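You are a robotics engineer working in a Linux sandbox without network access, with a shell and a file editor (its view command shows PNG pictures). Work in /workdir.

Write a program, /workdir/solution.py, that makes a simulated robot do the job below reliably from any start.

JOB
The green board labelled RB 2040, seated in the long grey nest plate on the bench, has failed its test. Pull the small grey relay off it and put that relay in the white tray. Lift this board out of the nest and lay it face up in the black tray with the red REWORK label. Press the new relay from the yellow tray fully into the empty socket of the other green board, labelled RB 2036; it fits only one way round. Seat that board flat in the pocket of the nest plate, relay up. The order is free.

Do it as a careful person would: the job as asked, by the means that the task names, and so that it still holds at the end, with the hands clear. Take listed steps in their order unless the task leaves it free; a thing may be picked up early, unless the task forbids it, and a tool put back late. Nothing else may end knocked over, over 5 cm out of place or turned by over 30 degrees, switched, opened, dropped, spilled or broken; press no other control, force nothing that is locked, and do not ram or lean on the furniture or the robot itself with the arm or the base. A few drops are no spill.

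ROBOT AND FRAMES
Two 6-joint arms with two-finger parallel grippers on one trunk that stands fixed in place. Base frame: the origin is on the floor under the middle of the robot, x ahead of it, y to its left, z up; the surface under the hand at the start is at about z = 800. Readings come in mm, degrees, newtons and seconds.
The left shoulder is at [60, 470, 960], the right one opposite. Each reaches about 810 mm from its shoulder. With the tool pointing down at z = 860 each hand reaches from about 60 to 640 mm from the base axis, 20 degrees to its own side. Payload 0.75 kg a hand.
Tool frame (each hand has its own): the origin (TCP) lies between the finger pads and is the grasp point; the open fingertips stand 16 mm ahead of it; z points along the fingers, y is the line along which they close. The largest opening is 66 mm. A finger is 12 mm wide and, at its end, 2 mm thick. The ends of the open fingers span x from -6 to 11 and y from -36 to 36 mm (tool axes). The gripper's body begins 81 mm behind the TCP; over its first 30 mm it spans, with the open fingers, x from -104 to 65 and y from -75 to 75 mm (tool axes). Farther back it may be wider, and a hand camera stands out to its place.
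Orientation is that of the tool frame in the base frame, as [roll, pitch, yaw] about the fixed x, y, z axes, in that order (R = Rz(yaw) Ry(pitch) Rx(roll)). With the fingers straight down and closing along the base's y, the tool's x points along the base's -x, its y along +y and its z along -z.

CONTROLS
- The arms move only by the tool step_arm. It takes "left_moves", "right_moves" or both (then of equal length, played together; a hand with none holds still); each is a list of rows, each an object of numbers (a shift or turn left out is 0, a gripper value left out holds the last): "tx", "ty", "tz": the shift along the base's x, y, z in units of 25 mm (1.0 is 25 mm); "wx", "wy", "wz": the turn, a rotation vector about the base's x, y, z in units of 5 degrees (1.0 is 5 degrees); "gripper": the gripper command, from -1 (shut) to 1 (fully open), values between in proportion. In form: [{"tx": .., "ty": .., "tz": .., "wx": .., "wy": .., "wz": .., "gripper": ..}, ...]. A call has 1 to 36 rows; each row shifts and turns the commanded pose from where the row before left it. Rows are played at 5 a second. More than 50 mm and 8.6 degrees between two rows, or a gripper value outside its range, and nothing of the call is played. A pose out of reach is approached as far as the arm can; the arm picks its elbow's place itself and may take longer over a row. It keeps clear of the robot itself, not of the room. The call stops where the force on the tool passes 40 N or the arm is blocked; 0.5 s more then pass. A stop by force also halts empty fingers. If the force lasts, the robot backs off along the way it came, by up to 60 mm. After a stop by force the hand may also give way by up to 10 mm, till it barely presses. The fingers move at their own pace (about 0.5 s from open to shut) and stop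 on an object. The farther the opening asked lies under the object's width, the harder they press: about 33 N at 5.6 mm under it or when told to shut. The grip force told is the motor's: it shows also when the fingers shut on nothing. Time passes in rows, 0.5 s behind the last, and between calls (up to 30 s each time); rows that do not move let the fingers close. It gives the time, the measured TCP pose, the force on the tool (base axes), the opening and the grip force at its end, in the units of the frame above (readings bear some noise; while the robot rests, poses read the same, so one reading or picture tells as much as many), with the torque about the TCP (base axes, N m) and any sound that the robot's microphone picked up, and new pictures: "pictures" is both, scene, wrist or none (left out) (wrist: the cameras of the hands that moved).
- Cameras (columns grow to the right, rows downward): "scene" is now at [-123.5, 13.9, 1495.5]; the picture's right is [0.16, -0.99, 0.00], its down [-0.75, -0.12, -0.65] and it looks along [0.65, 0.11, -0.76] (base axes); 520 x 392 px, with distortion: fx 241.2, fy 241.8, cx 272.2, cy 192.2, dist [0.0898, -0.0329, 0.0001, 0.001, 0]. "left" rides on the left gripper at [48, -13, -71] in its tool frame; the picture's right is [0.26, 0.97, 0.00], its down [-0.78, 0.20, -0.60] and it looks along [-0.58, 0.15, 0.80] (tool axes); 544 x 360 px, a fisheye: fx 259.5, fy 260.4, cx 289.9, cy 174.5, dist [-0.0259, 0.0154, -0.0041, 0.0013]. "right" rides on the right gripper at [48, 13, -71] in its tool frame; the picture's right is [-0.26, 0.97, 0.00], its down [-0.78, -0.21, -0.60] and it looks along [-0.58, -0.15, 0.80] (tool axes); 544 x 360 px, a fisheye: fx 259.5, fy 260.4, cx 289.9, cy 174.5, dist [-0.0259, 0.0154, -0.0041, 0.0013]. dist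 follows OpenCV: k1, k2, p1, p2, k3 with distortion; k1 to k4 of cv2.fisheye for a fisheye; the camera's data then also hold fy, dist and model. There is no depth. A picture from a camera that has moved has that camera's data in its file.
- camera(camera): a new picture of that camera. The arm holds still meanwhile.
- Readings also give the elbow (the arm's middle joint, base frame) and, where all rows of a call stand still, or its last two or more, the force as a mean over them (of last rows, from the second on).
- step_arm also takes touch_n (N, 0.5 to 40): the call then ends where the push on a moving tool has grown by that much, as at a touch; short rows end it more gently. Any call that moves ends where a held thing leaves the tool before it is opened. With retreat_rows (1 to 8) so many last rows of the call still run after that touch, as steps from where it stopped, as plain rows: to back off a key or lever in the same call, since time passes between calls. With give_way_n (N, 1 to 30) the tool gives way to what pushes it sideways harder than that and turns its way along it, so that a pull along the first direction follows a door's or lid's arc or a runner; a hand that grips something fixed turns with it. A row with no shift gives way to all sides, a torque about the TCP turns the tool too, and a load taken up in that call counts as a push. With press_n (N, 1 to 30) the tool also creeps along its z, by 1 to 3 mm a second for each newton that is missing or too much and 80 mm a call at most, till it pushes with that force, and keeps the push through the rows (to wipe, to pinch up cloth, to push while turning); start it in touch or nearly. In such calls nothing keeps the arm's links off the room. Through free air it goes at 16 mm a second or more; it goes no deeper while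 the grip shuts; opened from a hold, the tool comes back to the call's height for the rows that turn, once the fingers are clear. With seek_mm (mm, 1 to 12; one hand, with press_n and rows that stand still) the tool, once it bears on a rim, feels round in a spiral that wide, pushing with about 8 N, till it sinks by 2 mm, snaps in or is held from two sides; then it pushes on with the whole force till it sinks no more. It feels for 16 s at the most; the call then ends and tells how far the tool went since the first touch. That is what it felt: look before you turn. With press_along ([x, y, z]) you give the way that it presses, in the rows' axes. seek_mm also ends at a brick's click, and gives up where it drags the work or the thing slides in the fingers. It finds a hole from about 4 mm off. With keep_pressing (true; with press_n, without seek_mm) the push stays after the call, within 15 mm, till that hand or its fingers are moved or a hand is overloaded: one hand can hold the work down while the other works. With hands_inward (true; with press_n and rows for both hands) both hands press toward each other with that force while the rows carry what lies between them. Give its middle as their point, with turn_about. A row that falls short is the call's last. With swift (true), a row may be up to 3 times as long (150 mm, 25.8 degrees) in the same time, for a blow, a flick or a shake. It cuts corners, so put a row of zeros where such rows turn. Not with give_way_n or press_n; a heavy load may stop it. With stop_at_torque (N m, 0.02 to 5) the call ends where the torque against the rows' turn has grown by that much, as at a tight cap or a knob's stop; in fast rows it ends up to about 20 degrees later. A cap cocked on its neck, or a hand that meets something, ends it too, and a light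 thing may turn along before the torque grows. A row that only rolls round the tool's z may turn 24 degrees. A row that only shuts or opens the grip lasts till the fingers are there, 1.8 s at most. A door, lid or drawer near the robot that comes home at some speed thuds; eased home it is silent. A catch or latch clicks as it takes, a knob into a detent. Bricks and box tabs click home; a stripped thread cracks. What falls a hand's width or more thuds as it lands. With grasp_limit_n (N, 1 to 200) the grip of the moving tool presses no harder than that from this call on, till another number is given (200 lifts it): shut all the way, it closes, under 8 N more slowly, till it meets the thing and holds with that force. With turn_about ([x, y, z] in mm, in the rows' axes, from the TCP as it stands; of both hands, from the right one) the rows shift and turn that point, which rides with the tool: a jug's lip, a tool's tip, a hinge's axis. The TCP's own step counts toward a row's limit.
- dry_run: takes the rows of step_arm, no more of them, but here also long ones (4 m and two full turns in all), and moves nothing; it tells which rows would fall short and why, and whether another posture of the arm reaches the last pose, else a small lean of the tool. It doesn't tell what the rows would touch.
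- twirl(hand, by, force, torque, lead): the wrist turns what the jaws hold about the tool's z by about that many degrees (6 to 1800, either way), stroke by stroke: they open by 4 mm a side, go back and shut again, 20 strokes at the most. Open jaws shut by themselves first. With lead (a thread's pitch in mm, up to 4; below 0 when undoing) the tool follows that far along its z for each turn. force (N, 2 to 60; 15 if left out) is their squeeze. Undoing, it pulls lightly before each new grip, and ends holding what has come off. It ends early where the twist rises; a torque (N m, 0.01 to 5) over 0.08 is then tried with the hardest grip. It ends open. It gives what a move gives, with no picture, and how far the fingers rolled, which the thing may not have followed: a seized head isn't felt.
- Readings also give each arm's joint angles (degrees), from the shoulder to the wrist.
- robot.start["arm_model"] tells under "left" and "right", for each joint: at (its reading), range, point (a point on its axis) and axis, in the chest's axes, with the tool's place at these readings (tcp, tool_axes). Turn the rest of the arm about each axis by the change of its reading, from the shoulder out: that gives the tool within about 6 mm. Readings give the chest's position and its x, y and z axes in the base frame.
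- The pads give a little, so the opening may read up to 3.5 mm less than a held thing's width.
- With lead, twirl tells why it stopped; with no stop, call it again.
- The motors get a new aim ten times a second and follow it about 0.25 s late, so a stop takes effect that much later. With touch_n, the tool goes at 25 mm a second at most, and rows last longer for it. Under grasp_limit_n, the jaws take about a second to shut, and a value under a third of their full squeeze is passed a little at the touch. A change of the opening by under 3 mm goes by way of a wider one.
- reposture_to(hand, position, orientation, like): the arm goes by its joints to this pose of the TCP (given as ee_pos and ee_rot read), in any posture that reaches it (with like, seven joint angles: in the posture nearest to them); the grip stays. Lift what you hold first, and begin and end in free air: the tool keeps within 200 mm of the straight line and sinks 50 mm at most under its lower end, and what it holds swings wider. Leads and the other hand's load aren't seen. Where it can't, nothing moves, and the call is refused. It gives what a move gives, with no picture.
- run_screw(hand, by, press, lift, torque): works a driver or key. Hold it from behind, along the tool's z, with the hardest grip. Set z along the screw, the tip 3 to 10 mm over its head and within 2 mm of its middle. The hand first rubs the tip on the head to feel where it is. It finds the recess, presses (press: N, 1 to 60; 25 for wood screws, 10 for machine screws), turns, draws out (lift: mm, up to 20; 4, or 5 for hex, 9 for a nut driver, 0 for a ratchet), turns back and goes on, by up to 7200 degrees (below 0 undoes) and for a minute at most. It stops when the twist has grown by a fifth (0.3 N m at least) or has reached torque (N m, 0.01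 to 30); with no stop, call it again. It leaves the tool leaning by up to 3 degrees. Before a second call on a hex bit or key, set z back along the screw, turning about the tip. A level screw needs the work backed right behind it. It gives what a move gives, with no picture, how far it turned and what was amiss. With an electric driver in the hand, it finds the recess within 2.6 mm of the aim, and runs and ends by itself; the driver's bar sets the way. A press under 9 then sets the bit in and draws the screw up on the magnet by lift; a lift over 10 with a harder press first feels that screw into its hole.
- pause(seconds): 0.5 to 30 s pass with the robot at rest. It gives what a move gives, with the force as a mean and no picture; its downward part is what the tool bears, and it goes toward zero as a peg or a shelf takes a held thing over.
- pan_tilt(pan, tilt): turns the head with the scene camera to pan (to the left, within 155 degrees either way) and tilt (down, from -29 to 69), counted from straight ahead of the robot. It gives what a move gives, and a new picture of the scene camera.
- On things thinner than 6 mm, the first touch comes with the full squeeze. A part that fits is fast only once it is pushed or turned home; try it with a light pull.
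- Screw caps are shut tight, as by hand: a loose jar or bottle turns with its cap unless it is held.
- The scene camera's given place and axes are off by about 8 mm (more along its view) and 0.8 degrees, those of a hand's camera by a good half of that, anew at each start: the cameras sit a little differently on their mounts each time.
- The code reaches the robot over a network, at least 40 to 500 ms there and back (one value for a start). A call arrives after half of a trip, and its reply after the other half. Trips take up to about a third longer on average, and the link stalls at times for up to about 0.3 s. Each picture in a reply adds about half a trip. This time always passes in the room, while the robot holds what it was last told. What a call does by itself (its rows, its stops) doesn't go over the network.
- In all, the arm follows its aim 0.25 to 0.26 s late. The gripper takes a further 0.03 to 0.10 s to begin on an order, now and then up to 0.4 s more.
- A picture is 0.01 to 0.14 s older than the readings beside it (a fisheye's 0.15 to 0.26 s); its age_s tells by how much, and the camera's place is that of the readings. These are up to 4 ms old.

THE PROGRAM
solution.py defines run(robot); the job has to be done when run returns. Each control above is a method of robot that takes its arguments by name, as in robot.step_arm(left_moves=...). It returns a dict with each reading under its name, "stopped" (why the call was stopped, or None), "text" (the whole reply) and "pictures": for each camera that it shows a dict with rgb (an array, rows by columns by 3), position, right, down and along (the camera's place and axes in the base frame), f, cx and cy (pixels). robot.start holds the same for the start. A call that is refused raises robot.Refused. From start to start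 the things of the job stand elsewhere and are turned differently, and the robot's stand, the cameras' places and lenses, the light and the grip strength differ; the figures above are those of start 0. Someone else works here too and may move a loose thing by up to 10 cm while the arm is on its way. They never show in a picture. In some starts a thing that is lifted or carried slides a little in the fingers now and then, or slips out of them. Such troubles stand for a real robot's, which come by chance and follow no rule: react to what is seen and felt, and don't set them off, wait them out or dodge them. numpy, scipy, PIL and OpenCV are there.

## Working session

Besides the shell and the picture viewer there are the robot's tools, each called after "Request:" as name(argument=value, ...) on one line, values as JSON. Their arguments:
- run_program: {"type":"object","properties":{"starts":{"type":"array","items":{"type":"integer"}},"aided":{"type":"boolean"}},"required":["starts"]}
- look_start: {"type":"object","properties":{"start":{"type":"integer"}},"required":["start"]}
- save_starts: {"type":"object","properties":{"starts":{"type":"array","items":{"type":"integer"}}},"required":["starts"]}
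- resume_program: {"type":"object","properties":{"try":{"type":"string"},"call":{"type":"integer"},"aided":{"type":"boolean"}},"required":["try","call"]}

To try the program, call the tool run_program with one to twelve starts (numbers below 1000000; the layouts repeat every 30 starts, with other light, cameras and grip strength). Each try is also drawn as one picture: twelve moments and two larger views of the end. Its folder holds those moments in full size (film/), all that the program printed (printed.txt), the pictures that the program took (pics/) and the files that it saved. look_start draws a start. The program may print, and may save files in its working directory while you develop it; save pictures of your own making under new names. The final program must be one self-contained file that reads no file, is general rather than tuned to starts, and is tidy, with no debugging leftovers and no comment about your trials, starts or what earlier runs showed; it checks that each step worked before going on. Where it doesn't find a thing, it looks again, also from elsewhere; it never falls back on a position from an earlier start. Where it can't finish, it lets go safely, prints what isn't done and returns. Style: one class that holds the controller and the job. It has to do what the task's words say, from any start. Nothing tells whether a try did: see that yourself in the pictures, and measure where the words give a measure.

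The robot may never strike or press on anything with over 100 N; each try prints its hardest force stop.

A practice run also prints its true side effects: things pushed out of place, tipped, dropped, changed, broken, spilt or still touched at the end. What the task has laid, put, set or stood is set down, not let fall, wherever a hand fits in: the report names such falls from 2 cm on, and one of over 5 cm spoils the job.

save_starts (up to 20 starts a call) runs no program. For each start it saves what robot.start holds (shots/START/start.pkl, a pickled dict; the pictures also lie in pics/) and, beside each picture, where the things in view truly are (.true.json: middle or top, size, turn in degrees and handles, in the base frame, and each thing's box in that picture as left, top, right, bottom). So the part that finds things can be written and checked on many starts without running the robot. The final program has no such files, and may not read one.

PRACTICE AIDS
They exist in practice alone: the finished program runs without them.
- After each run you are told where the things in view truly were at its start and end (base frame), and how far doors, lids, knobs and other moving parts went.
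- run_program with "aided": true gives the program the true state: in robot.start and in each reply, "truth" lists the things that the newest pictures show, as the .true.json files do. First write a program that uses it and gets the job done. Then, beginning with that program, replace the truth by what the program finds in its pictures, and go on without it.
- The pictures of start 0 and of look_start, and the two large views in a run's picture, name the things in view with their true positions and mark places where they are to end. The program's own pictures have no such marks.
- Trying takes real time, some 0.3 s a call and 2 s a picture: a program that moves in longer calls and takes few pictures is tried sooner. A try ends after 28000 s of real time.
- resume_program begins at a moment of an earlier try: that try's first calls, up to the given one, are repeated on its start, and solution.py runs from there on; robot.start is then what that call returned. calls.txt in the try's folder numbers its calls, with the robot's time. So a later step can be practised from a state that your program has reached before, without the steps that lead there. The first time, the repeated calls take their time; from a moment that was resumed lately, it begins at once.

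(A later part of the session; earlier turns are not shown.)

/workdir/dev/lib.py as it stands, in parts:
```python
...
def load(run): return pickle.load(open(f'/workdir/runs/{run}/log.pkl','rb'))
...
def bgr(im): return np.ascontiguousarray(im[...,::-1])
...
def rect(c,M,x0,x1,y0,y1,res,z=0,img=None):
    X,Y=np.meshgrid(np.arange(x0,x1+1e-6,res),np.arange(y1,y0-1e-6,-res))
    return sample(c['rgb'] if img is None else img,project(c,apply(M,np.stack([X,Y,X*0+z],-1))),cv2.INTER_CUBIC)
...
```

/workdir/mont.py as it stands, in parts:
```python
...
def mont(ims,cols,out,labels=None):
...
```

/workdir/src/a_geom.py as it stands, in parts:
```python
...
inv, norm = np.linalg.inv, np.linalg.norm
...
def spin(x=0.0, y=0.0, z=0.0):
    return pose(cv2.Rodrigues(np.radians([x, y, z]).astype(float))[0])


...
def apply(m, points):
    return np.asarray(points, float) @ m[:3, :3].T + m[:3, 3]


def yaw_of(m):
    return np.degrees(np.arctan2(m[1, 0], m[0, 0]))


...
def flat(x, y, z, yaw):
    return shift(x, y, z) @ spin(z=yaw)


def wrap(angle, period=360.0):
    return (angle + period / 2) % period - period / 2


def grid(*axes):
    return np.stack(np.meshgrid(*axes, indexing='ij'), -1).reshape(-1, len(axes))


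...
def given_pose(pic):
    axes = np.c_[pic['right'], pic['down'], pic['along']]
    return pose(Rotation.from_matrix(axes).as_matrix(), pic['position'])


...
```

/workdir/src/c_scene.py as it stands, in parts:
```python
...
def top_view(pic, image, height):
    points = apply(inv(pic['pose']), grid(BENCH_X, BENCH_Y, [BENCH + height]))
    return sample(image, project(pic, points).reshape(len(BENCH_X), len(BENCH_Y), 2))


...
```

```bash
cd /workdir && cat dev/e5.py dev/logwrap.py dev/e8r.py dev/e9r.py dev/lib.py dev/t_scene.py
```

```text
    def setup(self): pass
    def cal(self,h):
        pic=self.picture(h);self.mount[h],q=fit_mount([(pic,self.gap(h))],mean_pose(self.given[h]));self.robot.say('mount',q)
    def see(self,h,B,group=None,rad=25):
        pic=self.picture(h);S,n=search_board(pic,inv(pic['pose'])@B,rad,10)
        if group and n>=14:
            self.sightings[h].append(dict(group=group[0],about=group[1],spread=1,angles=self.motor_angles(h),board=self.mount[h]@S));self.calibrate(h)
        W=self.tool(h)@self.mount[h]@S;self.robot.say('see',n,W[:3,3],'yaw %.2f tilt %.2f'%(yaw_of(W),tilt_of(W)),self.offsets[h]);return W


import pickle, traceback
np.set_printoptions(precision=2,suppress=True,linewidth=200)
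class Logged:
    def __init__(s,robot):
        s.r=robot;s.start=robot.start;s.Refused=robot.Refused;s.log=[dict(robot.start,fn='start')];s.truth={};s.job=None;s.take(robot.start);s.out=open('dbg.txt','w')
    def take(s,o):
        for t in o.get('truth') or []:
            s.truth[t['name']]=t
        s.relays=[t for t in o.get('truth') or [] if t['name']=='plug-in relay']
    def say(s,*a):
        print(len(s.log)-1,*a,file=s.out);s.out.flush()
    def __getattr__(s,name):
        f=getattr(s.r,name)
        def g(**kw):
            o=f(**kw);s.take(o)
            d=dict(o,fn=name,kw=kw,stack=[f.name for f in traceback.extract_stack()[-9:-1]])
            if s.job is not None: d['state']=pickle.loads(pickle.dumps({k:getattr(s.job,k,None) for k in('command','offsets','mount','drift','held','boards','bench')}))
            s.log.append(d)
            if o.get('stopped'): s.say('STOP',o['stopped'],d['stack'][-4:])
            for k in o:
                if 'sound' in k or 'hear' in k or 'short' in k or 'note' in k: s.say('NOTE',k,o[k])
            return o
        return g
    def save(s): pickle.dump(s.log,open('log.pkl','wb'));s.out.close()
def run(robot):
    r=Logged(robot);j=RelayJob(r);r.job=j
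    try:
        def mv(h,G,**k):
            j.move(h,G,**k);r.say('mv',h,between(G@shift(*TIP),j.tool(h)@shift(*TIP)))
        def tb():
            t=r.truth['empty-socket board'];return flat(*t['centre'][:2],801.6,t['yaw'])
        def tr():
            t=[t for t in r.relays if t['centre'][2]<815][0];return flat(*t['centre'][:2],816,t['yaw'])
        R=tr()
        mv('right',hand_at([330,-300,1000]));h='left'
        mv(h,R@hand_at([-60,0,90],-90));j.cal(h)
        for p,y,pt,ro in (([0,0,60],-80,0,0),([0,0,50],30,15,10),([0,0,45],-30,-15,0)):
            r.camera(camera='scene');B0=tb();mv(h,hand_at(B0[:3,3]+p,y,pt,ro));B=j.see(h,B0,(str(B0),B0))
        yaw=max((0,180),key=lambda y:min(spare_angle(inverse(j.chain[h],M@hand_at([0,0,0],y))) for M in (R,B)))
        mv(h,R@hand_at([0,0,40],yaw),opening=30);p=j.picture(h);R=tr()
        for z in (20,5):
            mv(h,R@hand_at([0,0,z],yaw),step=10);p=j.picture(h);S,m=search_relays(p,inv(p['pose'])@R,15,10)[0];W=p['pose']@S;R=flat(*W[:3,3],yaw_of(W));r.say('relay',m,to_vector(R))
        mv(h,R@hand_at([0,0,-5.5],yaw),step=4);j.set_fingers(h,0);H=inv(j.tool(h))@R
        def inhand(H):
            p=j.picture(h);S,m=search_relays(p,inv(j.mount[h])@H,5,5)[0];H=j.mount[h]@S;r.say('held %.2f'%m,to_vector(inv(H)@inv(hand_at([0,0,0],yaw))),j.gap(h));return H,p
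        H,p=inhand(H)
        mv(h,R@hand_at([0,0,50],yaw),step=10);H,p=inhand(H)
        r.camera(camera='scene');B=tb();mv(h,B@shift(z=50)@SEATED@inv(H));B=j.see(h,B)
        def rel(tag):
            nonlocal H,B
            H,p=inhand(H);S,n=search_board(p,inv(p['pose'])@B,10,5);B=p['pose']@S;e=to_vector(inv(SEATED)@inv(S)@inv(j.mount[h])@H)
            r.say(tag,n,'rel',e,'board',B[:3,3],'%.1f %.1f'%(yaw_of(B),tilt_of(B)),j.now['left_wrist_force'],[t['foot_top_z'] for t in r.relays]);return e
        mv(h,B@shift(z=15)@SEATED@inv(H),step=10);rel('hover')
        for d in ((2.5,0),(0,2.5),(-2,0),(0,-2),(1.2,0),(0,1.2),(-1,0),(0,-1),(0,0),(0,0),(0,0),(0,0)):
            mv(h,B@shift(*d,6)@SEATED@inv(H),step=3,free=False)
            G=B@shift(*d,4)@SEATED@inv(H);j.nudge(h,apply(G,TIP)-j.tips(h))
            G=B@shift(*d,-1)@SEATED@inv(H);j.follow(h,paced(j.chain[h],straight_path(j.chain[h],j.tool(h),G),1.5),free=False);e=rel(d)
            if d==(0,0) and e[2]<1.7: break
        q=j.angles(h)
        for F in (4,8,12,16,0):
            s=j.send(h,[j.aim(h,q,0,(0,0,-F))]*4);rel('F%d'%F)
        mv(h,shift(z=6)@j.tool(h),step=3,free=False);rel('lift')
        mv(h,shift(z=-8)@j.tool(h),step=3,free=False);j.set_fingers(h,30);mv(h,shift(z=80)@j.tool(h),opening=66);mv(h,hand_at([330,250,950]))
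        t=r.truth['relay board'];B0=B=flat(*t['centre'][:2],811.6,90)
        h='right';mv(h,hand_at([380,-80,920],30));j.cal(h);B=B0
        for p,y,pt,ro in (([0,0,60],-60,-25,0),([0,0,50],0,-20,-10),([0,0,45],-100,-25,10)):
            mv(h,B@hand_at(p,y,pt,ro));B=j.see(h,B,(1,B0))
        mv('right',hand_at([350,-60,850],0))
        mv('left',hand_at([350,120,960],-90,-50))
        for y in (-90,-45,0,45,90,135,180):
            mv('right',hand_at([350,-60,850],y),opening=11)
            p=j.picture('left');r.log[-1].update(cam=p['pose'],other=j.tool('right'))
    finally: r.save()
def run(robot):
    r=Logged(robot);j=RelayJob(r);r.job=j
    try:
        def mv(h,G,**k):
            j.move(h,G,**k);r.say('mv',h,between(G@shift(*TIP),j.tool(h)@shift(*TIP)),j.angles(h).round(),'apart %.0f'%hands_apart(j.tool('left'),j.tool('right')),[k for k in j.now if 'reach' in k])
        t=r.truth['relay board'];B0=B=flat(*t['centre'][:2],811.6,90)
        mv('right',hand_at([330,-300,950]));j.cal('right');h='left'
        mv(h,B@hand_at([30,50,110],-90));j.cal(h)
        for p,y,pt,ro in (([10,0,60],-120,-20,0),([10,0,50],-180,-10,10),([15,0,45],-180,-30,0)):
            mv(h,B@hand_at(p,y,pt,ro));B=j.see(h,B,(1,B0))
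        G=hand_at([18,4,8],180,-32)
        mv(h,shift(z=14)@B@G,opening=26);B=j.see(h,B);mv(h,B@G,step=4);H=inv(j.tool(h))@B;j.set_fingers(h,0)
        def state(tag):
            p=j.picture('left');S,n=search_board(p,inv(j.mount['left'])@H,10,5)
            r.say(tag,n,'board in hand',to_vector(inv(H)@j.mount['left']@S),j.tips('left'),j.now['left_wrist_force'],j.gap('left'),j.tips('right'),j.now['right_wrist_force'],[(t['centre'],t['tilt']) for t in [r.truth['relay board']]+r.relays[:1]])
        state('gripped');mv(h,shift(z=60)@B@G,step=10);state('lifted')
        T=flat(285,-148,805.6,90);mv(h,shift(z=66)@T@inv(H));state('carried');r.camera(camera='scene')
        mv(h,shift(z=8)@T@inv(H),step=10);mv(h,shift(z=-2)@T@inv(H),step=3,free=False);state('down')
        h='right'
        for p,y,pt in (([-10,0,60],-20,-25),([-20,0,40],-60,-35)):
            mv(h,B0@hand_at([-150,0,100],y,pt));mv(h,B0@hand_at(p,y,pt));j.picture(h)
        mv(h,B0@hand_at([-250,0,100],y,pt))
        B=T
        for p,y,pt in (([-80,0,80],-30,-20),([-60,0,60],0,-35)):
            mv(h,B@hand_at(p,y,pt));B=j.see(h,B,(1,T))
        mv(h,B@hand_at([-35,4,25],0,-45),opening=25);B=j.see(h,B,(1,T))
        mv(h,B@hand_at([-18,4,12],0,-45),opening=0,step=5);mv(h,B@hand_at([-16,4,2],0,-45),step=3,free=False);state('touch')
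        q=j.angles(h);j.send(h,[j.aim(h,q,0,(0,0,-F)) for F in (3,6,9,12,12)]);state('hold');j.picture(h);r.camera(camera='scene')
        h='left';q=j.angles(h)
        for F in (2,4,6,8,10,12,14,17,20):
            j.send(h,[j.aim(h,q,0,(0,0,F))]*3);state('pull%d'%F)
            if j.tips(h)[2]>830: break
        r.camera(camera='scene')
    finally: r.save()
import glob,pickle,sys,json,time
sys.path.insert(0,'/workdir')
from mont import mont
for _f in sorted(glob.glob('/workdir/src/[a-y]_*.py')): exec(compile(open(_f).read(),_f,'exec'))
np.set_printoptions(precision=2,suppress=True,linewidth=200)
def load(run): return pickle.load(open(f'/workdir/runs/{run}/log.pkl','rb'))
def gam(im,g=0.65): return (255*(np.clip(im,0,255)/255.)**g).astype('uint8')
def bgr(im): return np.ascontiguousarray(im[...,::-1])
def campose(c): return pose(np.c_[c['right'],c['down'],c['along']],c['position'])
def tool(o,h): return pose(Rotation.from_euler('xyz',o[h+'_ee_rot'],degrees=True).as_matrix(),o[h+'_ee_pos'])
def ortho(M): return pose(Rotation.from_matrix(M[:3,:3]).as_matrix(),M[:3,3])
def up(c,s=2,g=0.65): return cv2.resize(bgr(gam(c['rgb'],g)),None,fx=s,fy=s,interpolation=cv2.INTER_CUBIC)
def dots(im,uv,s=2,col=(0,0,255),r=1):
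    for u in np.reshape(uv,(-1,2)):cv2.circle(im,tuple(np.round((u+.5)*s-.5).astype(int).tolist()),r,col,-1)
def rect(c,M,x0,x1,y0,y1,res,z=0,img=None):
    X,Y=np.meshgrid(np.arange(x0,x1+1e-6,res),np.arange(y1,y0-1e-6,-res))
    return sample(c['rgb'] if img is None else img,project(c,apply(M,np.stack([X,Y,X*0+z],-1))),cv2.INTER_CUBIC)
def plot(series,title='',W=750,H=230):
    im=np.full((H,W,3),255,np.uint8);lo=min(np.nanmin(s) for s in series);hi=max(np.nanmax(s) for s in series)+1e-6
    st=10**np.floor(np.log10((hi-lo)/2));st*=[1,2,5][int((hi-lo)/st>8)+int((hi-lo)/st>16)]
    Y=lambda v:int(H-10-(v-lo)/(hi-lo)*(H-20));n=max(len(s) for s in series);X=lambda i:int(45+i*(W-50)/n)
    for v in np.arange(np.ceil(lo/st)*st,hi,st):cv2.line(im,(45,Y(v)),(W,Y(v)),(220,220,220));cv2.putText(im,'%g'%round(v,3),(0,Y(v)+4),0,.4,(0,0,0))
    for i in range(0,n,10):cv2.line(im,(X(i),0),(X(i),H),(230,230,230))
    for s,c in zip(series,[(200,0,0),(0,0,220),(0,150,0),(0,150,200),(150,0,150),(0,0,0)]):cv2.polylines(im,[np.array([(X(i),Y(v)) for i,v in enumerate(s)])],False,c,1,cv2.LINE_AA)
    cv2.putText(im,title,(50,14),0,.5,(0,0,0));return im
from lib import *
E=[]
for s in range(20):
    o=pickle.load(open(f'../shots/{s}/start.pkl','rb'));c=o['pictures']['scene'];c['pose']=given_pose(c);c['open']=np.ones(c['rgb'].shape[:2],np.float32)
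    T={}
    for f in glob.glob(f'../shots/{s}/pics/*.true.json'):
        for t in json.load(open(f))['things']: T[t['name']]=t
    line=f'{s:2d}';e=[];t0=time.time();G=find_outlines(c,'green',BOARD_HALF,6)
    for col,n in (('white','weighing tray'),('black','rework tray'),('yellow','relay tray'),(0,'relay board'),(0,'empty-socket board')):
        if n not in T: e.append([np.nan]*2);continue
        t=T[n];p=np.array(t.get('centre',t.get('top'))[:2])
        F=find_trays(c,col) if col else sorted(G[:2],key=lambda f:norm(f[0][:2,3]-p))[:1]+G[2:]
        d=F[0][0][:2,3]-p;e.append(d);line+=' | %4.0f %4.0f y%3.0f  %.2f/%.2f'%(*d,wrap(yaw_of(F[0][0])-t['yaw'],180),F[0][1],F[1][1] if len(F)>1 else 0)
    print(line,'%.1f'%(time.time()-t0));E.append(e)
E=np.array(E);print(np.nanmean(E,0).ravel(),np.nanstd(E,0).ravel());E-=np.nanmean(E[:,3:],1)[:,None];print(np.nanmean(E,0).ravel(),np.nanstd(E,0).ravel(),np.nanmax(abs(E),0).ravel())
```

View /workdir/start0/pics/000_scene.png

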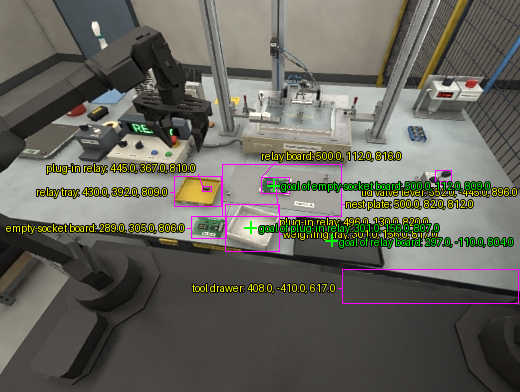

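```bash
cd /workdir && cat mont.py crop.py; ls runs/011_start9 runs/011_start9/film; cat runs/011_start9/dbg.txt | cut -c1-260; cat shots/0/pics/000_scene.true.json | head -c 3500
```

```text
import sys,cv2,numpy as np
def mont(ims,cols,out,labels=None):
    h=max(i.shape[0] for i in ims);w=max(i.shape[1] for i in ims)
    rows=(len(ims)+cols-1)//cols
    M=np.zeros((rows*h,cols*w,3),np.uint8)
    for k,i in enumerate(ims):
        if i.ndim==2:i=cv2.cvtColor(i,cv2.COLOR_GRAY2BGR)
        i=i.copy()
        if labels: cv2.putText(i,str(labels[k]),(3,14),0,0.5,(0,255,255),1)
        M[k//cols*h:k//cols*h+i.shape[0],k%cols*w:k%cols*w+i.shape[1]]=i
    cv2.imwrite(out,M)
if __name__=='__main__':
    fs=sys.argv[4:]
    s=float(sys.argv[3])
    mont([cv2.resize(cv2.imread(f),None,fx=s,fy=s,interpolation=cv2.INTER_CUBIC if s>1 else cv2.INTER_AREA) for f in fs],int(sys.argv[2]),sys.argv[1],[f[-28:] for f in fs])
import sys,cv2
from mont import mont
# out cols scale  file:x0,y0,w,h ...
s=float(sys.argv[3]);ims=[];L=[]
for a in sys.argv[4:]:
    f,b=a.split(':');x,y,w,h=map(int,b.split(','))
    im=cv2.imread(f)[y:y+h,x:x+w]
    im=(255*(im/255.)**0.65).astype('uint8')
    ims.append(cv2.resize(im,None,fx=s,fy=s,interpolation=cv2.INTER_CUBIC));L.append(f[-14:])
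mont(ims,int(sys.argv[2]),sys.argv[1],L)
runs/011_start9:
calls.txt
dbg.txt
film
film.png
log.pkl
pics
printed.txt
solution.py

runs/011_start9/film:
00_0s.png
01_14s.png
02_19s.png
03_34s.png
04_40s.png
05_52s.png
06_61s.png
07_79s.png
08_88s.png
09_95s.png
10_101s.png
11_104s.png
1 mv right [-0.22 -1.55  2.68  0.5  -0.3  -0.2 ] [ 32.   6. 102.   0.  71.  32.] apart 298 []
2 mount 0.9880952380952381
3 mv left [ 0.4   0.41  2.1   0.    0.   -0.1 ] [-51.  56.  33.   0.  92. -51.] apart 199 []
4 mount 0.9880952380952381
5 mv left [-0.35  0.52 -2.5  -0.16  0.09  0.03] [-51.  52.  53.   8.  57. -25.] apart 212 []
6 see 31 [457.57  11.94 811.7 ] yaw 89.75 tilt 0.03 [-0.08  0.    0.    0.93  0.    0.56]
7 mv left [-1.   -0.76 -2.12  0.21  0.83 -0.09] [-49.  57.  44.   0.  66.  42.] apart 182 []
8 see 33 [457.02  10.5  811.76] yaw 89.51 tilt 0.10 [-0.11  0.01 -0.06  0.74 -0.04  0.87]
9 mv left [ 1.1   0.19  0.97 -0.02 -0.24 -0.21] [-40.  52.  58. -28.  53.  64.] apart 240 []
10 see 36 [456.6   10.34 811.54] yaw 90.27 tilt 0.18 [-0.14  0.06 -0.12  0.83  0.05  0.05]
11 mv left [ 0.15 -0.55 -0.16  0.01 -0.18 -0.05] [-40.  52.  63. -33.  47.  69.] apart 249 []
12 see 23 [456.43  10.27 811.82] yaw 90.22 tilt 0.03 [-0.14  0.06 -0.12  0.83  0.05  0.05]
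13 mv left [-1.15  1.61 -0.48  0.46  0.36  0.07] [-40.  53.  64. -34.  46.  70.] apart 254 []
15 gripped 14 board in hand [ 0.17  0.96  0.39 -0.03 -0.48  0.3 ] [452.22  28.81 819.69] [3.9, -3.0, 0.5] 15.9 [ 330.14 -300.95  954.27] [1.7, 1.7, -1.0] [([456.0, 9.0, 816.0], 0), ([451.0, 27.0, 820.0], 0)]
16 mv left [-1.11  0.73 -3.59  0.09  0.41  0.11] [-40.  49.  61. -31.  53.  65.] apart 244 []
17 lifted 11 board in hand [ 0.61  0.54  0.04 -0.76 -2.97  0.84] [451.67  28.68 876.31] [12.7, -9.4, -2.1] 15.9 [ 330.14 -300.95  954.37] [1.3, 0.9, -0.5] [([455.0, 9.0, 871.0], 5), ([451.0, 27.0, 876.0], 5)]
18 mv left [ 0.38 -0.41  1.17 -0.35 -0.1  -0.11] [-66.  53.  52. -18.  47.  33.] apart 75 []
19 carried 17 board in hand [ 0.71  0.84 -1.75 -0.17 -5.47  0.36] [ 280.14 -128.93  880.32] [-3.4, 7.2, -1.8] 15.9 [ 330.04 -300.96  954.47] [0.8, -0.3, 0.0] [([283.0, -148.0, 874.0], 5), ([279.0, -130.0, 880.0], 5)]
21 mv left [ 0.25 -0.28  0.17 -0.37  0.02 -0.08] [-66.  58.  55. -21.  40.  37.] apart 99 []
22 mv left [ 0.13 -0.31  2.45 -0.07  0.03 -0.08] [-66.  59.  55. -21.  39.  37.] apart 103 []
23 down 17 board in hand [0.25 0.98 0.7  0.12 0.01 0.19] [ 280.09 -128.5   813.57] [-5.8, 12.1, -0.4] 15.9 [ 330.04 -300.86  954.67] [1.1, 0.5, -0.8] [([283.0, -147.0, 810.0], 0), ([279.0, -129.0, 814.0], 0)]
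24 mv right [-1.65  0.72 -2.17 -0.16  1.02  0.32] [ 34.  33.  79.  19.  50. -46.] apart 63 []
25 mv right [-1.94  0.42 -2.42  0.19 -0.07  0.3 ] [ 47.  52.  54.  13.  52. -29.] apart 40 []
27 mv right [ 1.24  3.89  5.35  0.94 -0.49  0.51] [ 43.  26.  93. -15.  27.  24.] apart 48 []
28 mv right [ 0.52 -0.32  0.21  0.09 -0.64 -0.37] [ 54.  48.  70. -27.  33.  43.] apart 5 []
30 mv right [-0.82  1.56  1.5   0.08  0.51  0.43] [ 30.  16. 107.   1.  23.  -1.] apart 79 []
31 mv right [ 0.9  -2.6  -0.61 -0.26  0.15 -0.1 ] [ 43.   4. 122.  10.  36. -24.] apart 40 []
32 see 18 [ 287.54 -147.55  804.14] yaw 89.51 tilt 0.06 [ 0.03 -0.16 -0.32  0.86 -0.68  0.07]
33 mv right [ 0.44 -0.16  2.1  -0.48  0.45  0.31] [ 32.  11. 124.  53.  37. -99.] apart 42 []
34 see 20 [ 285.52 -146.07  804.15] yaw 89.89 tilt 0.12 [-0.01  0.07 -0.34  1.54 -0.87 -0.94]
35 mv right [-5.7  -3.48 -3.34 -1.17  0.6   0.5 ] [  32.   21.  129.   86.   36. -134.] apart 27 []
36 see 12 [ 285.26 -146.03  804.46] yaw 90.46 tilt 0.60 [-0.01  0.07 -0.34  1.54 -0.87 -0.94]
37 mv right [ 1.71 -0.81  0.05  0.08  0.04 -0.09] [  35.   26.  126.   91.   36. -137.] apart 10 []
38 mv right [ 3.55  0.6   6.61  0.63 -0.24 -0.57] [  35.   27.  126.   94.   36. -139.] apart 9 []
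39 touch 17 board in hand [ 0.23  1.14  0.64  0.4   0.2  -0.12] [ 282.39 -128.08  813.6 ] [0.0, 1.9, 1.3] 15.9 [ 284.96 -161.46  813.18] [-7.7, -11.8, 12.3] [([285.0, -147.0, 810.0], 0), ([281.0, -129.0, 813.0], 0)]
41 hold 18 board in hand [ 0.22  1.09  0.45  0.37 -0.05 -0.04] [ 282.3  -128.21  813.55] [0.2, 1.3, -0.9] 15.9 [ 284.98 -161.5   813.06] [8.2, 5.4, 21.7] [([285.0, -147.0, 810.0], 0), ([281.0, -129.0, 813.0], 0)]
45 pull2 16 board in hand [ 0.78  0.93 -1.04  0.33 -0.02  0.39] [ 282.3  -129.52  815.26] [-5.5, 10.9, -7.7] 11.9 [ 285.01 -161.94  812.85] [5.9, 5.2, 23.1] [([285.0, -147.0, 809.0], 0), ([281.0, -130.0, 814.0], 0)]
47 pull4 19 board in hand [ 1.41  1.64 -3.72  0.44 -0.2   0.08] [ 282.62 -130.31  817.7 ] [-5.9, 10.7, -6.5] 11.9 [ 285.01 -162.14  812.84] [3.6, 2.8, 23.7] [([285.0, -148.0, 809.0], 0), ([282.0, -130.0, 816.0], 0)]
49 pull6 5 board in hand [-1.78  0.34 -0.17 -1.15  2.58 -3.4 ] [ 285.8  -134.25  825.79] [-1.3, 3.3, -9.4] 11.9 [ 285.02 -162.35  812.84] [3.6, 1.6, 23.7] [([285.0, -148.0, 809.0], 0), ([285.0, -134.0, 824.0], 1)]
51 pull8 5 board in hand [ -9.81   3.05 -10.57  -4.13  -3.73  -1.27] [ 286.59 -137.57  835.47] [0.3, 0.3, -8.1] 11.9 [ 284.92 -162.47  812.83] [4.3, 2.0, 24.1] [([285.0, -148.0, 809.0], 0), ([286.0, -138.0, 834.0], 2)]
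{"time_s": 0.0, "things": [{"name": "relay board", "centre": [500.0, 112.0, 816.0], "size": [100.0, 70.0, 12.0], "yaw": 90.0, "tilt": 0, "foot_top_z": [810.0, 822.0], "box": [261, 177, 289, 193]}, {"name": "plug-in relay", "centre": [496.0, 130.0, 820.0], "size": [28.0, 12.0, 12.0], "yaw": 90.0, "tilt": 0, "foot_top_z": [814.0, 826.0], "box": [267, 181, 275, 186]}, {"name": "weighing tray", "centre": [301.0, 156.0, 817.0], "size": [140.0, 120.0, 35.0], "yaw": -101.0, "tilt": 0, "foot_top_z": [800.0, 835.0], "box": [225, 204, 279, 251]}, {"name": "rework tray", "top": [297.0, -110.0, 804.0], "size": [248.0, 128.0], "yaw": -88.0}, {"name": "empty-socket board", "centre": [289.0, 305.0, 806.0], "size": [100.0, 70.0, 12.0], "yaw": 90.0, "tilt": 0, "foot_top_z": [800.0, 811.0], "box": [191, 216, 226, 238]}, {"name": "grey nest pocket", "top": [500.0, 112.0, 809.0], "size": [102.0, 72.0], "yaw": 90.0}, {"name": "lid valve lever", "centre": [552.0, -445.0, 896.0], "handles": [[549.0, -445.0, 902.0]], "moves": "turns", "axis": [0.0, 1.0, 0.0], "pivot": [580.0, -445.0, 836.0], "now": -25.0, "shut_open": [-25.0, 25.0], "box": [435, 170, 451, 181]}, {"name": "plug-in relay", "centre": [445.0, 367.0, 810.0], "size": [28.0, 12.0, 12.0], "yaw": 90.0, "tilt": 0, "foot_top_z": [804.0, 816.0], "box": [202, 186, 211, 191]}, {"name": "relay tray", "centre": [430.0, 392.0, 809.0], "size": [140.0, 120.0, 18.0], "yaw": 90.0, "tilt": 0, "foot_top_z": [800.0, 818.0], "box": [174, 176, 221, 206]}, {"name": "tool drawer", "centre": [408.0, -410.0, 617.0], "handles": [[221.0, -410.0, 650.0]], "moves": "slides", "axis": [-1.0, 0.0, 0.0], "now": 0.0, "shut_open": [0.0, 380.0], "box": [342, 269, 518, 303]}, {"name": "nest plate", "centre": [500.0, 82.0, 812.0], "size": [424.0, 200.0, 24.0], "yaw": 90.0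, "tilt": 0, "foot_top_z": [800.0, 824.0], "box": [222, 164, 341, 216]}]}
```

View /workdir/runs/011_start9/film.png

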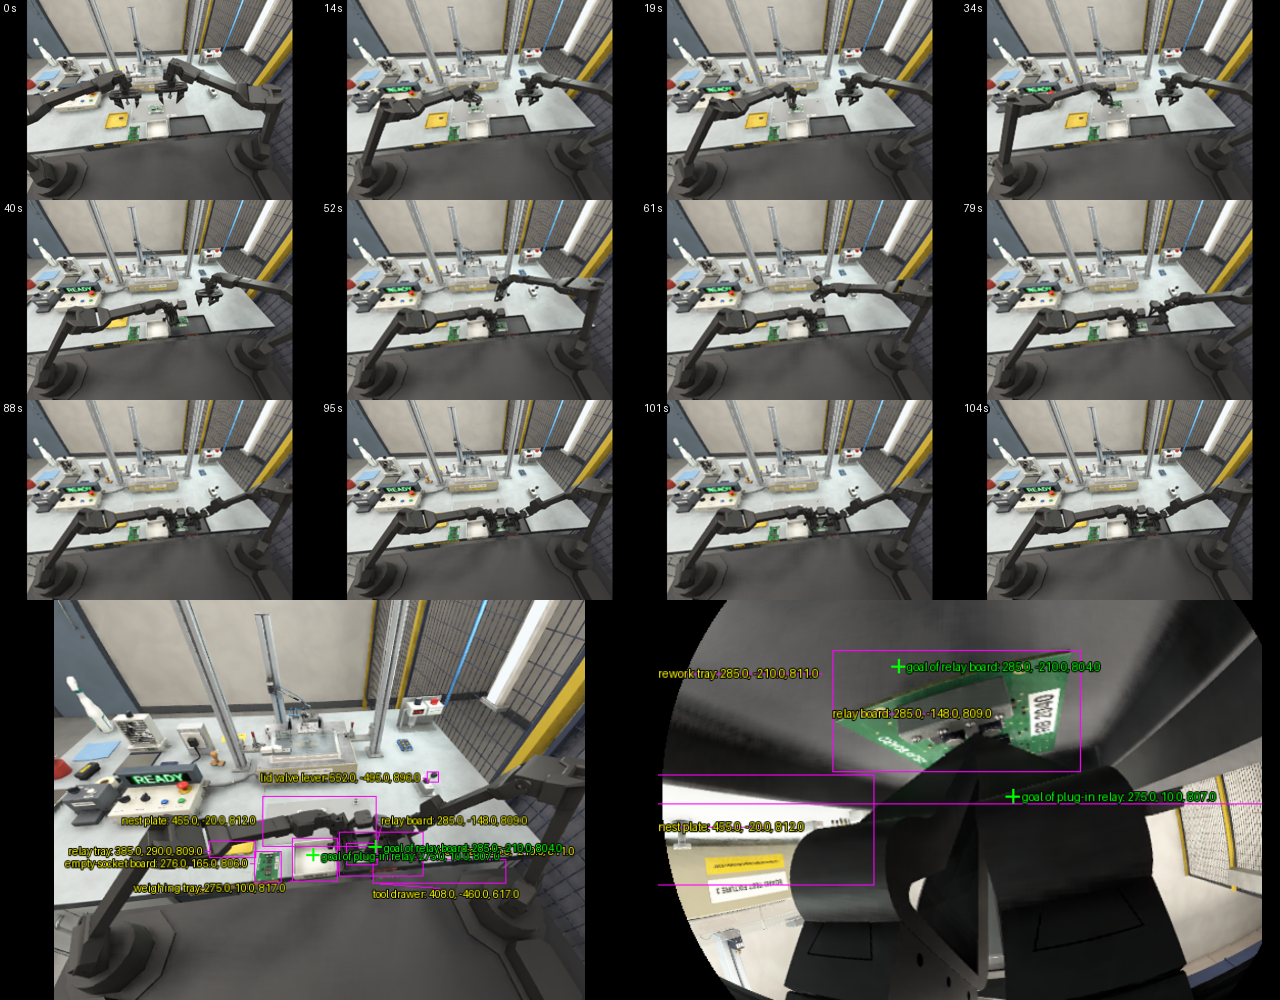

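```bash
cd /workdir/dev && cat > t_top.py <<'E'
from lib import *
ims=[]
for s in range(0,20,2):
    o=pickle.load(open(f'../shots/{s}/start.pkl','rb'));c=o['pictures']['scene'];c['pose']=given_pose(c)
    v=top_view(c,c['rgb'],20)[::-1,::-1]
    ims.append(cv2.resize(bgr(v),None,fx=1.4,fy=1.4,interpolation=cv2.INTER_CUBIC)[30:-20])
mont(ims,2,'../view/top.png',list(range(0,20,2)))
E
python t_top.py
```

```text
(no output)
```

View /workdir/view/top.png

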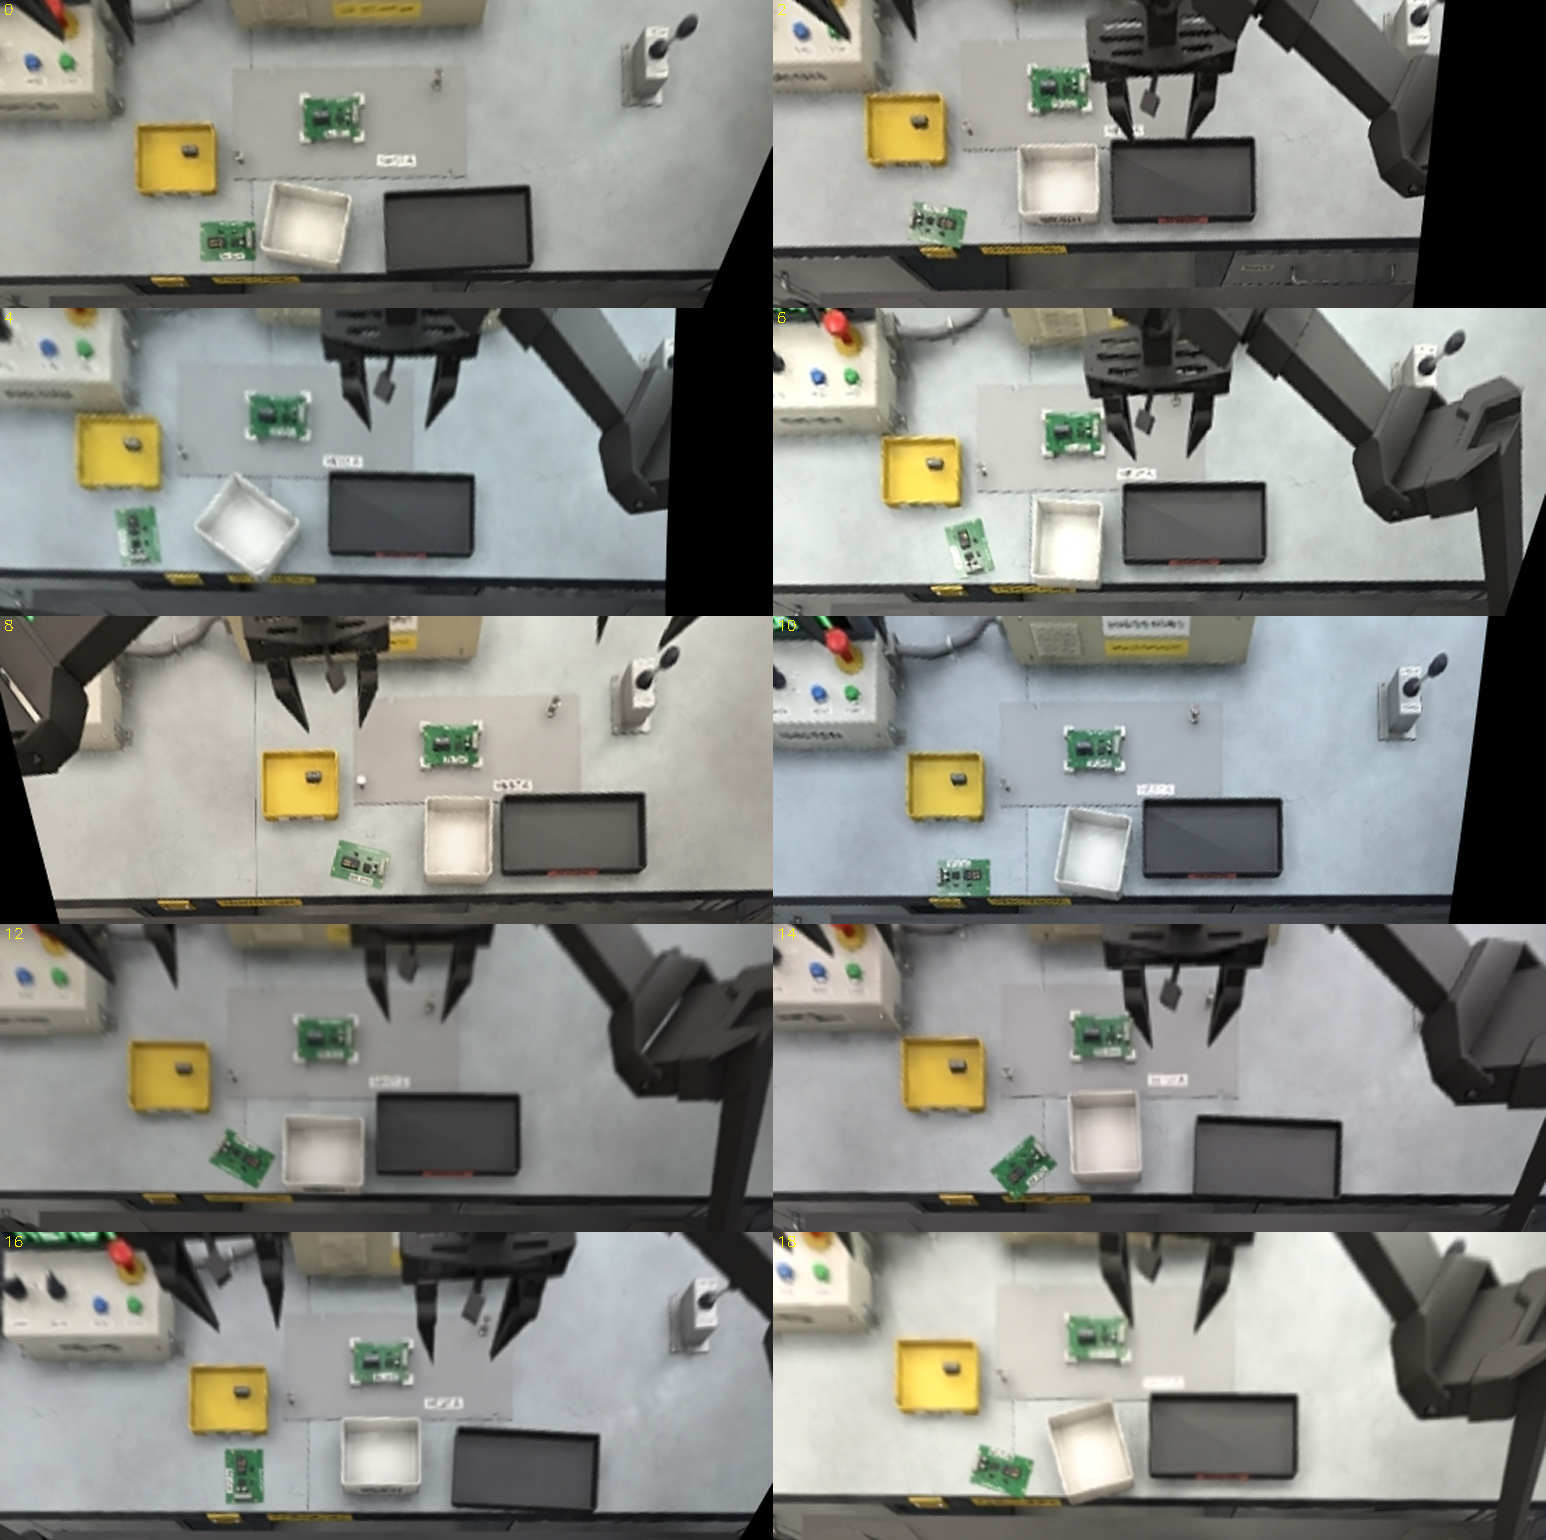

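```bash
cd /workdir/dev && cat > t_white.py <<'E'
from lib import *
def find_white(pic):
    *half,height=TRAYS['white']
    view=np.log(top_view(pic,pic['rgb'].min(2).astype(np.float32),height)+10)
    reach=int(norm(half)/BENCH_CELL)+3
    patch=grid(*[np.arange(-reach,reach+1.0)*BENCH_CELL]*2,[0]).reshape(2*reach+1,-1,3)
    view=cv2.copyMakeBorder(view-view.mean(),*[reach]*4,cv2.BORDER_REPLICATE)
    yaws,scores=np.arange(0,180,4.0),[]
    for yaw in yaws:
        p=abs(apply(spin(z=-yaw),patch)[...,:2]);depth=(half-p).min(-1)
        window=(depth>-2).astype(np.float32)
        pattern=RIM*np.exp(-((depth-1)/3)**2)+np.exp(-((p/np.multiply(half,WID))**2).sum(-1)**POW)
        pattern=((pattern-pattern[window>0].mean())*window).astype(np.float32)
        n=window.sum();m=cv2.matchTemplate(view,window,cv2.TM_CCORR);e=cv2.matchTemplate(view*view,window,cv2.TM_CCORR)-m*m/n
        scores.append(cv2.matchTemplate(view,pattern/norm(pattern),cv2.TM_CCORR)/np.sqrt(np.maximum(e,0)+n*0.05**2))
    scores=np.array(scores);best=scores.max(0)
    peaks=np.argwhere((best==cv2.dilate(best,np.ones((45,45))))&(best>0.2))
    return sorted([(flat(BENCH_X[i],BENCH_Y[j],BENCH,yaws[scores[:,i,j].argmax()]),best[i,j]) for i,j in peaks],key=lambda f:-f[1])
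for RIM,WID,POW in((1,0.7,1.5),(0.6,0.7,1.5)):
  print(RIM,WID,POW)
  for s in range(20):
    o=pickle.load(open(f'../shots/{s}/start.pkl','rb'));c=o['pictures']['scene'];c['pose']=given_pose(c);c['open']=np.ones(c['rgb'].shape[:2],np.float32)
    T={}
    for f in glob.glob(f'../shots/{s}/pics/*.true.json'):
        for t in json.load(open(f))['things']: T[t['name']]=t
    t=T['weighing tray'];t0=time.time();F=find_white(c)
    print(s,F[0][0][:2,3]-t['centre'][:2],'%.0f %.2f %.2f'%(wrap(yaw_of(F[0][0])-t['yaw'],180),F[0][1],F[1][1]),F[1][0][:2,3],'%.1f'%(time.time()-t0))
E
python t_white.py
```

```text
1 0.7 1.5
0 [-3.5 -6. ] 1 0.51 0.50 [ 295. -190.] 0.5
1 [  -9.5 -326. ] -11 0.50 0.46 [340.   92.5] 0.6
2 [  10.  -283.5] -90 0.52 0.49 [352.5 192.5] 0.5
3 [  -2.5 -293. ] -90 0.53 0.45 [655. 645.] 0.4
4 [  36.  -328.5] -54 0.54 0.49 [567.5 -45. ] 0.4
5 [   6.5 -287.5] -90 0.50 0.49 [582.5   0. ] 0.5
6 [  37.  -296.5] -84 0.49 0.47 [287.5 157.5] 0.5
7 [-7.   9.5] 88 0.51 0.49 [ 320. -165.] 0.5
8 [   4.  -261.5] -87 0.51 0.43 [392.5 157.5] 0.5
9 [  -5. -275.] -2 0.50 0.47 [700.  332.5] 0.5
10 [  16.5 -268. ] -78 0.51 0.44 [310.  -27.5] 0.5
11 [  49.5 -331.5] 89 0.51 0.47 [ 125.  -577.5] 0.5
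12 [  39. -282.] -89 0.50 0.48 [715. 480.] 0.4
13 [   5.  -282.5] -90 0.52 0.46 [207.5 550. ] 0.5
14 [ -35.  -348.5] -2 0.49 0.47 [580.  -67.5] 0.5
15 [-22.    0.5] -89 0.50 0.49 [ 325. -425.] 0.5
16 [-37.5   1. ] -90 0.49 0.49 [ 280. -295.] 0.5
17 [   7.  -290.5] -13 0.51 0.47 [ 290. -100.] 0.5
18 [  42.5 -295.5] -16 0.52 0.52 [432.5 410. ] 0.5
19 [262. 217.] -70 0.50 0.49 [ 305. -455.] 0.5
0.6 0.7 1.5
0 [-16.  -1.] -83 0.61 0.49 [702.5 417.5] 0.6
1 [-19.5   9. ] -87 0.59 0.54 [ 642.5 -167.5] 0.5
2 [-17.5   9. ] -90 0.61 0.51 [685.  532.5] 0.5
3 [-22.5   4.5] -90 0.56 0.54 [655. 645.] 0.5
4 [-6.5  1.5] 34 0.55 0.54 [567.5 -42.5] 0.7
5 [-18.5   7.5] -90 0.62 0.59 [590.   17.5] 0.5
6 [-10.5 -26.5] -88 0.58 0.51 [ 430. -485.] 0.5
7 [-7.   4.5] -88 0.64 0.57 [650.  607.5] 0.5
8 [-31.  11.] -15 0.56 0.50 [ 307.5 -387.5] 0.5
9 [422.5 322.5] -62 0.62 0.54 [ 755. -230.] 0.5
10 [-23.5 -13. ] -86 0.57 0.50 [600. 620.] 0.5
11 [-163.  -506.5] -11 0.57 0.51 [280.  -62.5] 0.5
12 [429. 368.] -1 0.67 0.54 [277.5 120. ] 0.5
13 [-17.5  15. ] -90 0.58 0.54 [ 305.  -522.5] 0.6
14 [ 267.5 -156. ] 86 0.53 0.52 [292.5 102.5] 0.5
15 [-22.    0.5] -89 0.64 0.53 [670. 595.] 0.5
16 [-37.5   1. ] -90 0.62 0.50 [537.5 635. ] 0.4
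17 [-25.5  -8. ] -89 0.61 0.51 [ 307.5 -390. ] 0.5
18 [15. 12.] 0 0.50 0.47 [ 335. -175.] 0.5
19 [287.  594.5] 10 0.57 0.54 [562.5  47.5] 0.5
```

```bash
cd /workdir/dev && cat > t_top2.py <<'E'
from lib import *
ims=[]
for s in range(20):
    o=pickle.load(open(f'../shots/{s}/start.pkl','rb'));c=o['pictures']['scene'];c['pose']=given_pose(c)
    T={}
    for f in glob.glob(f'../shots/{s}/pics/*.true.json'):
        for t in json.load(open(f))['things']: T[t['name']]=t
    t=T['weighing tray'];M=inv(c['pose'])@flat(*t['centre'][:2],835,-90)
    v=rect(c,M,-110,110,-110,110,0.75).astype(float)
    m=np.median(v.reshape(-1,3),0);v=np.clip(128+(v/m-1)*350,0,255).astype('uint8')
    ims.append(bgr(v))
mont(ims,5,'../view/top.png',list(range(20)))
E
python t_top2.py
```

```text
(no output)
```

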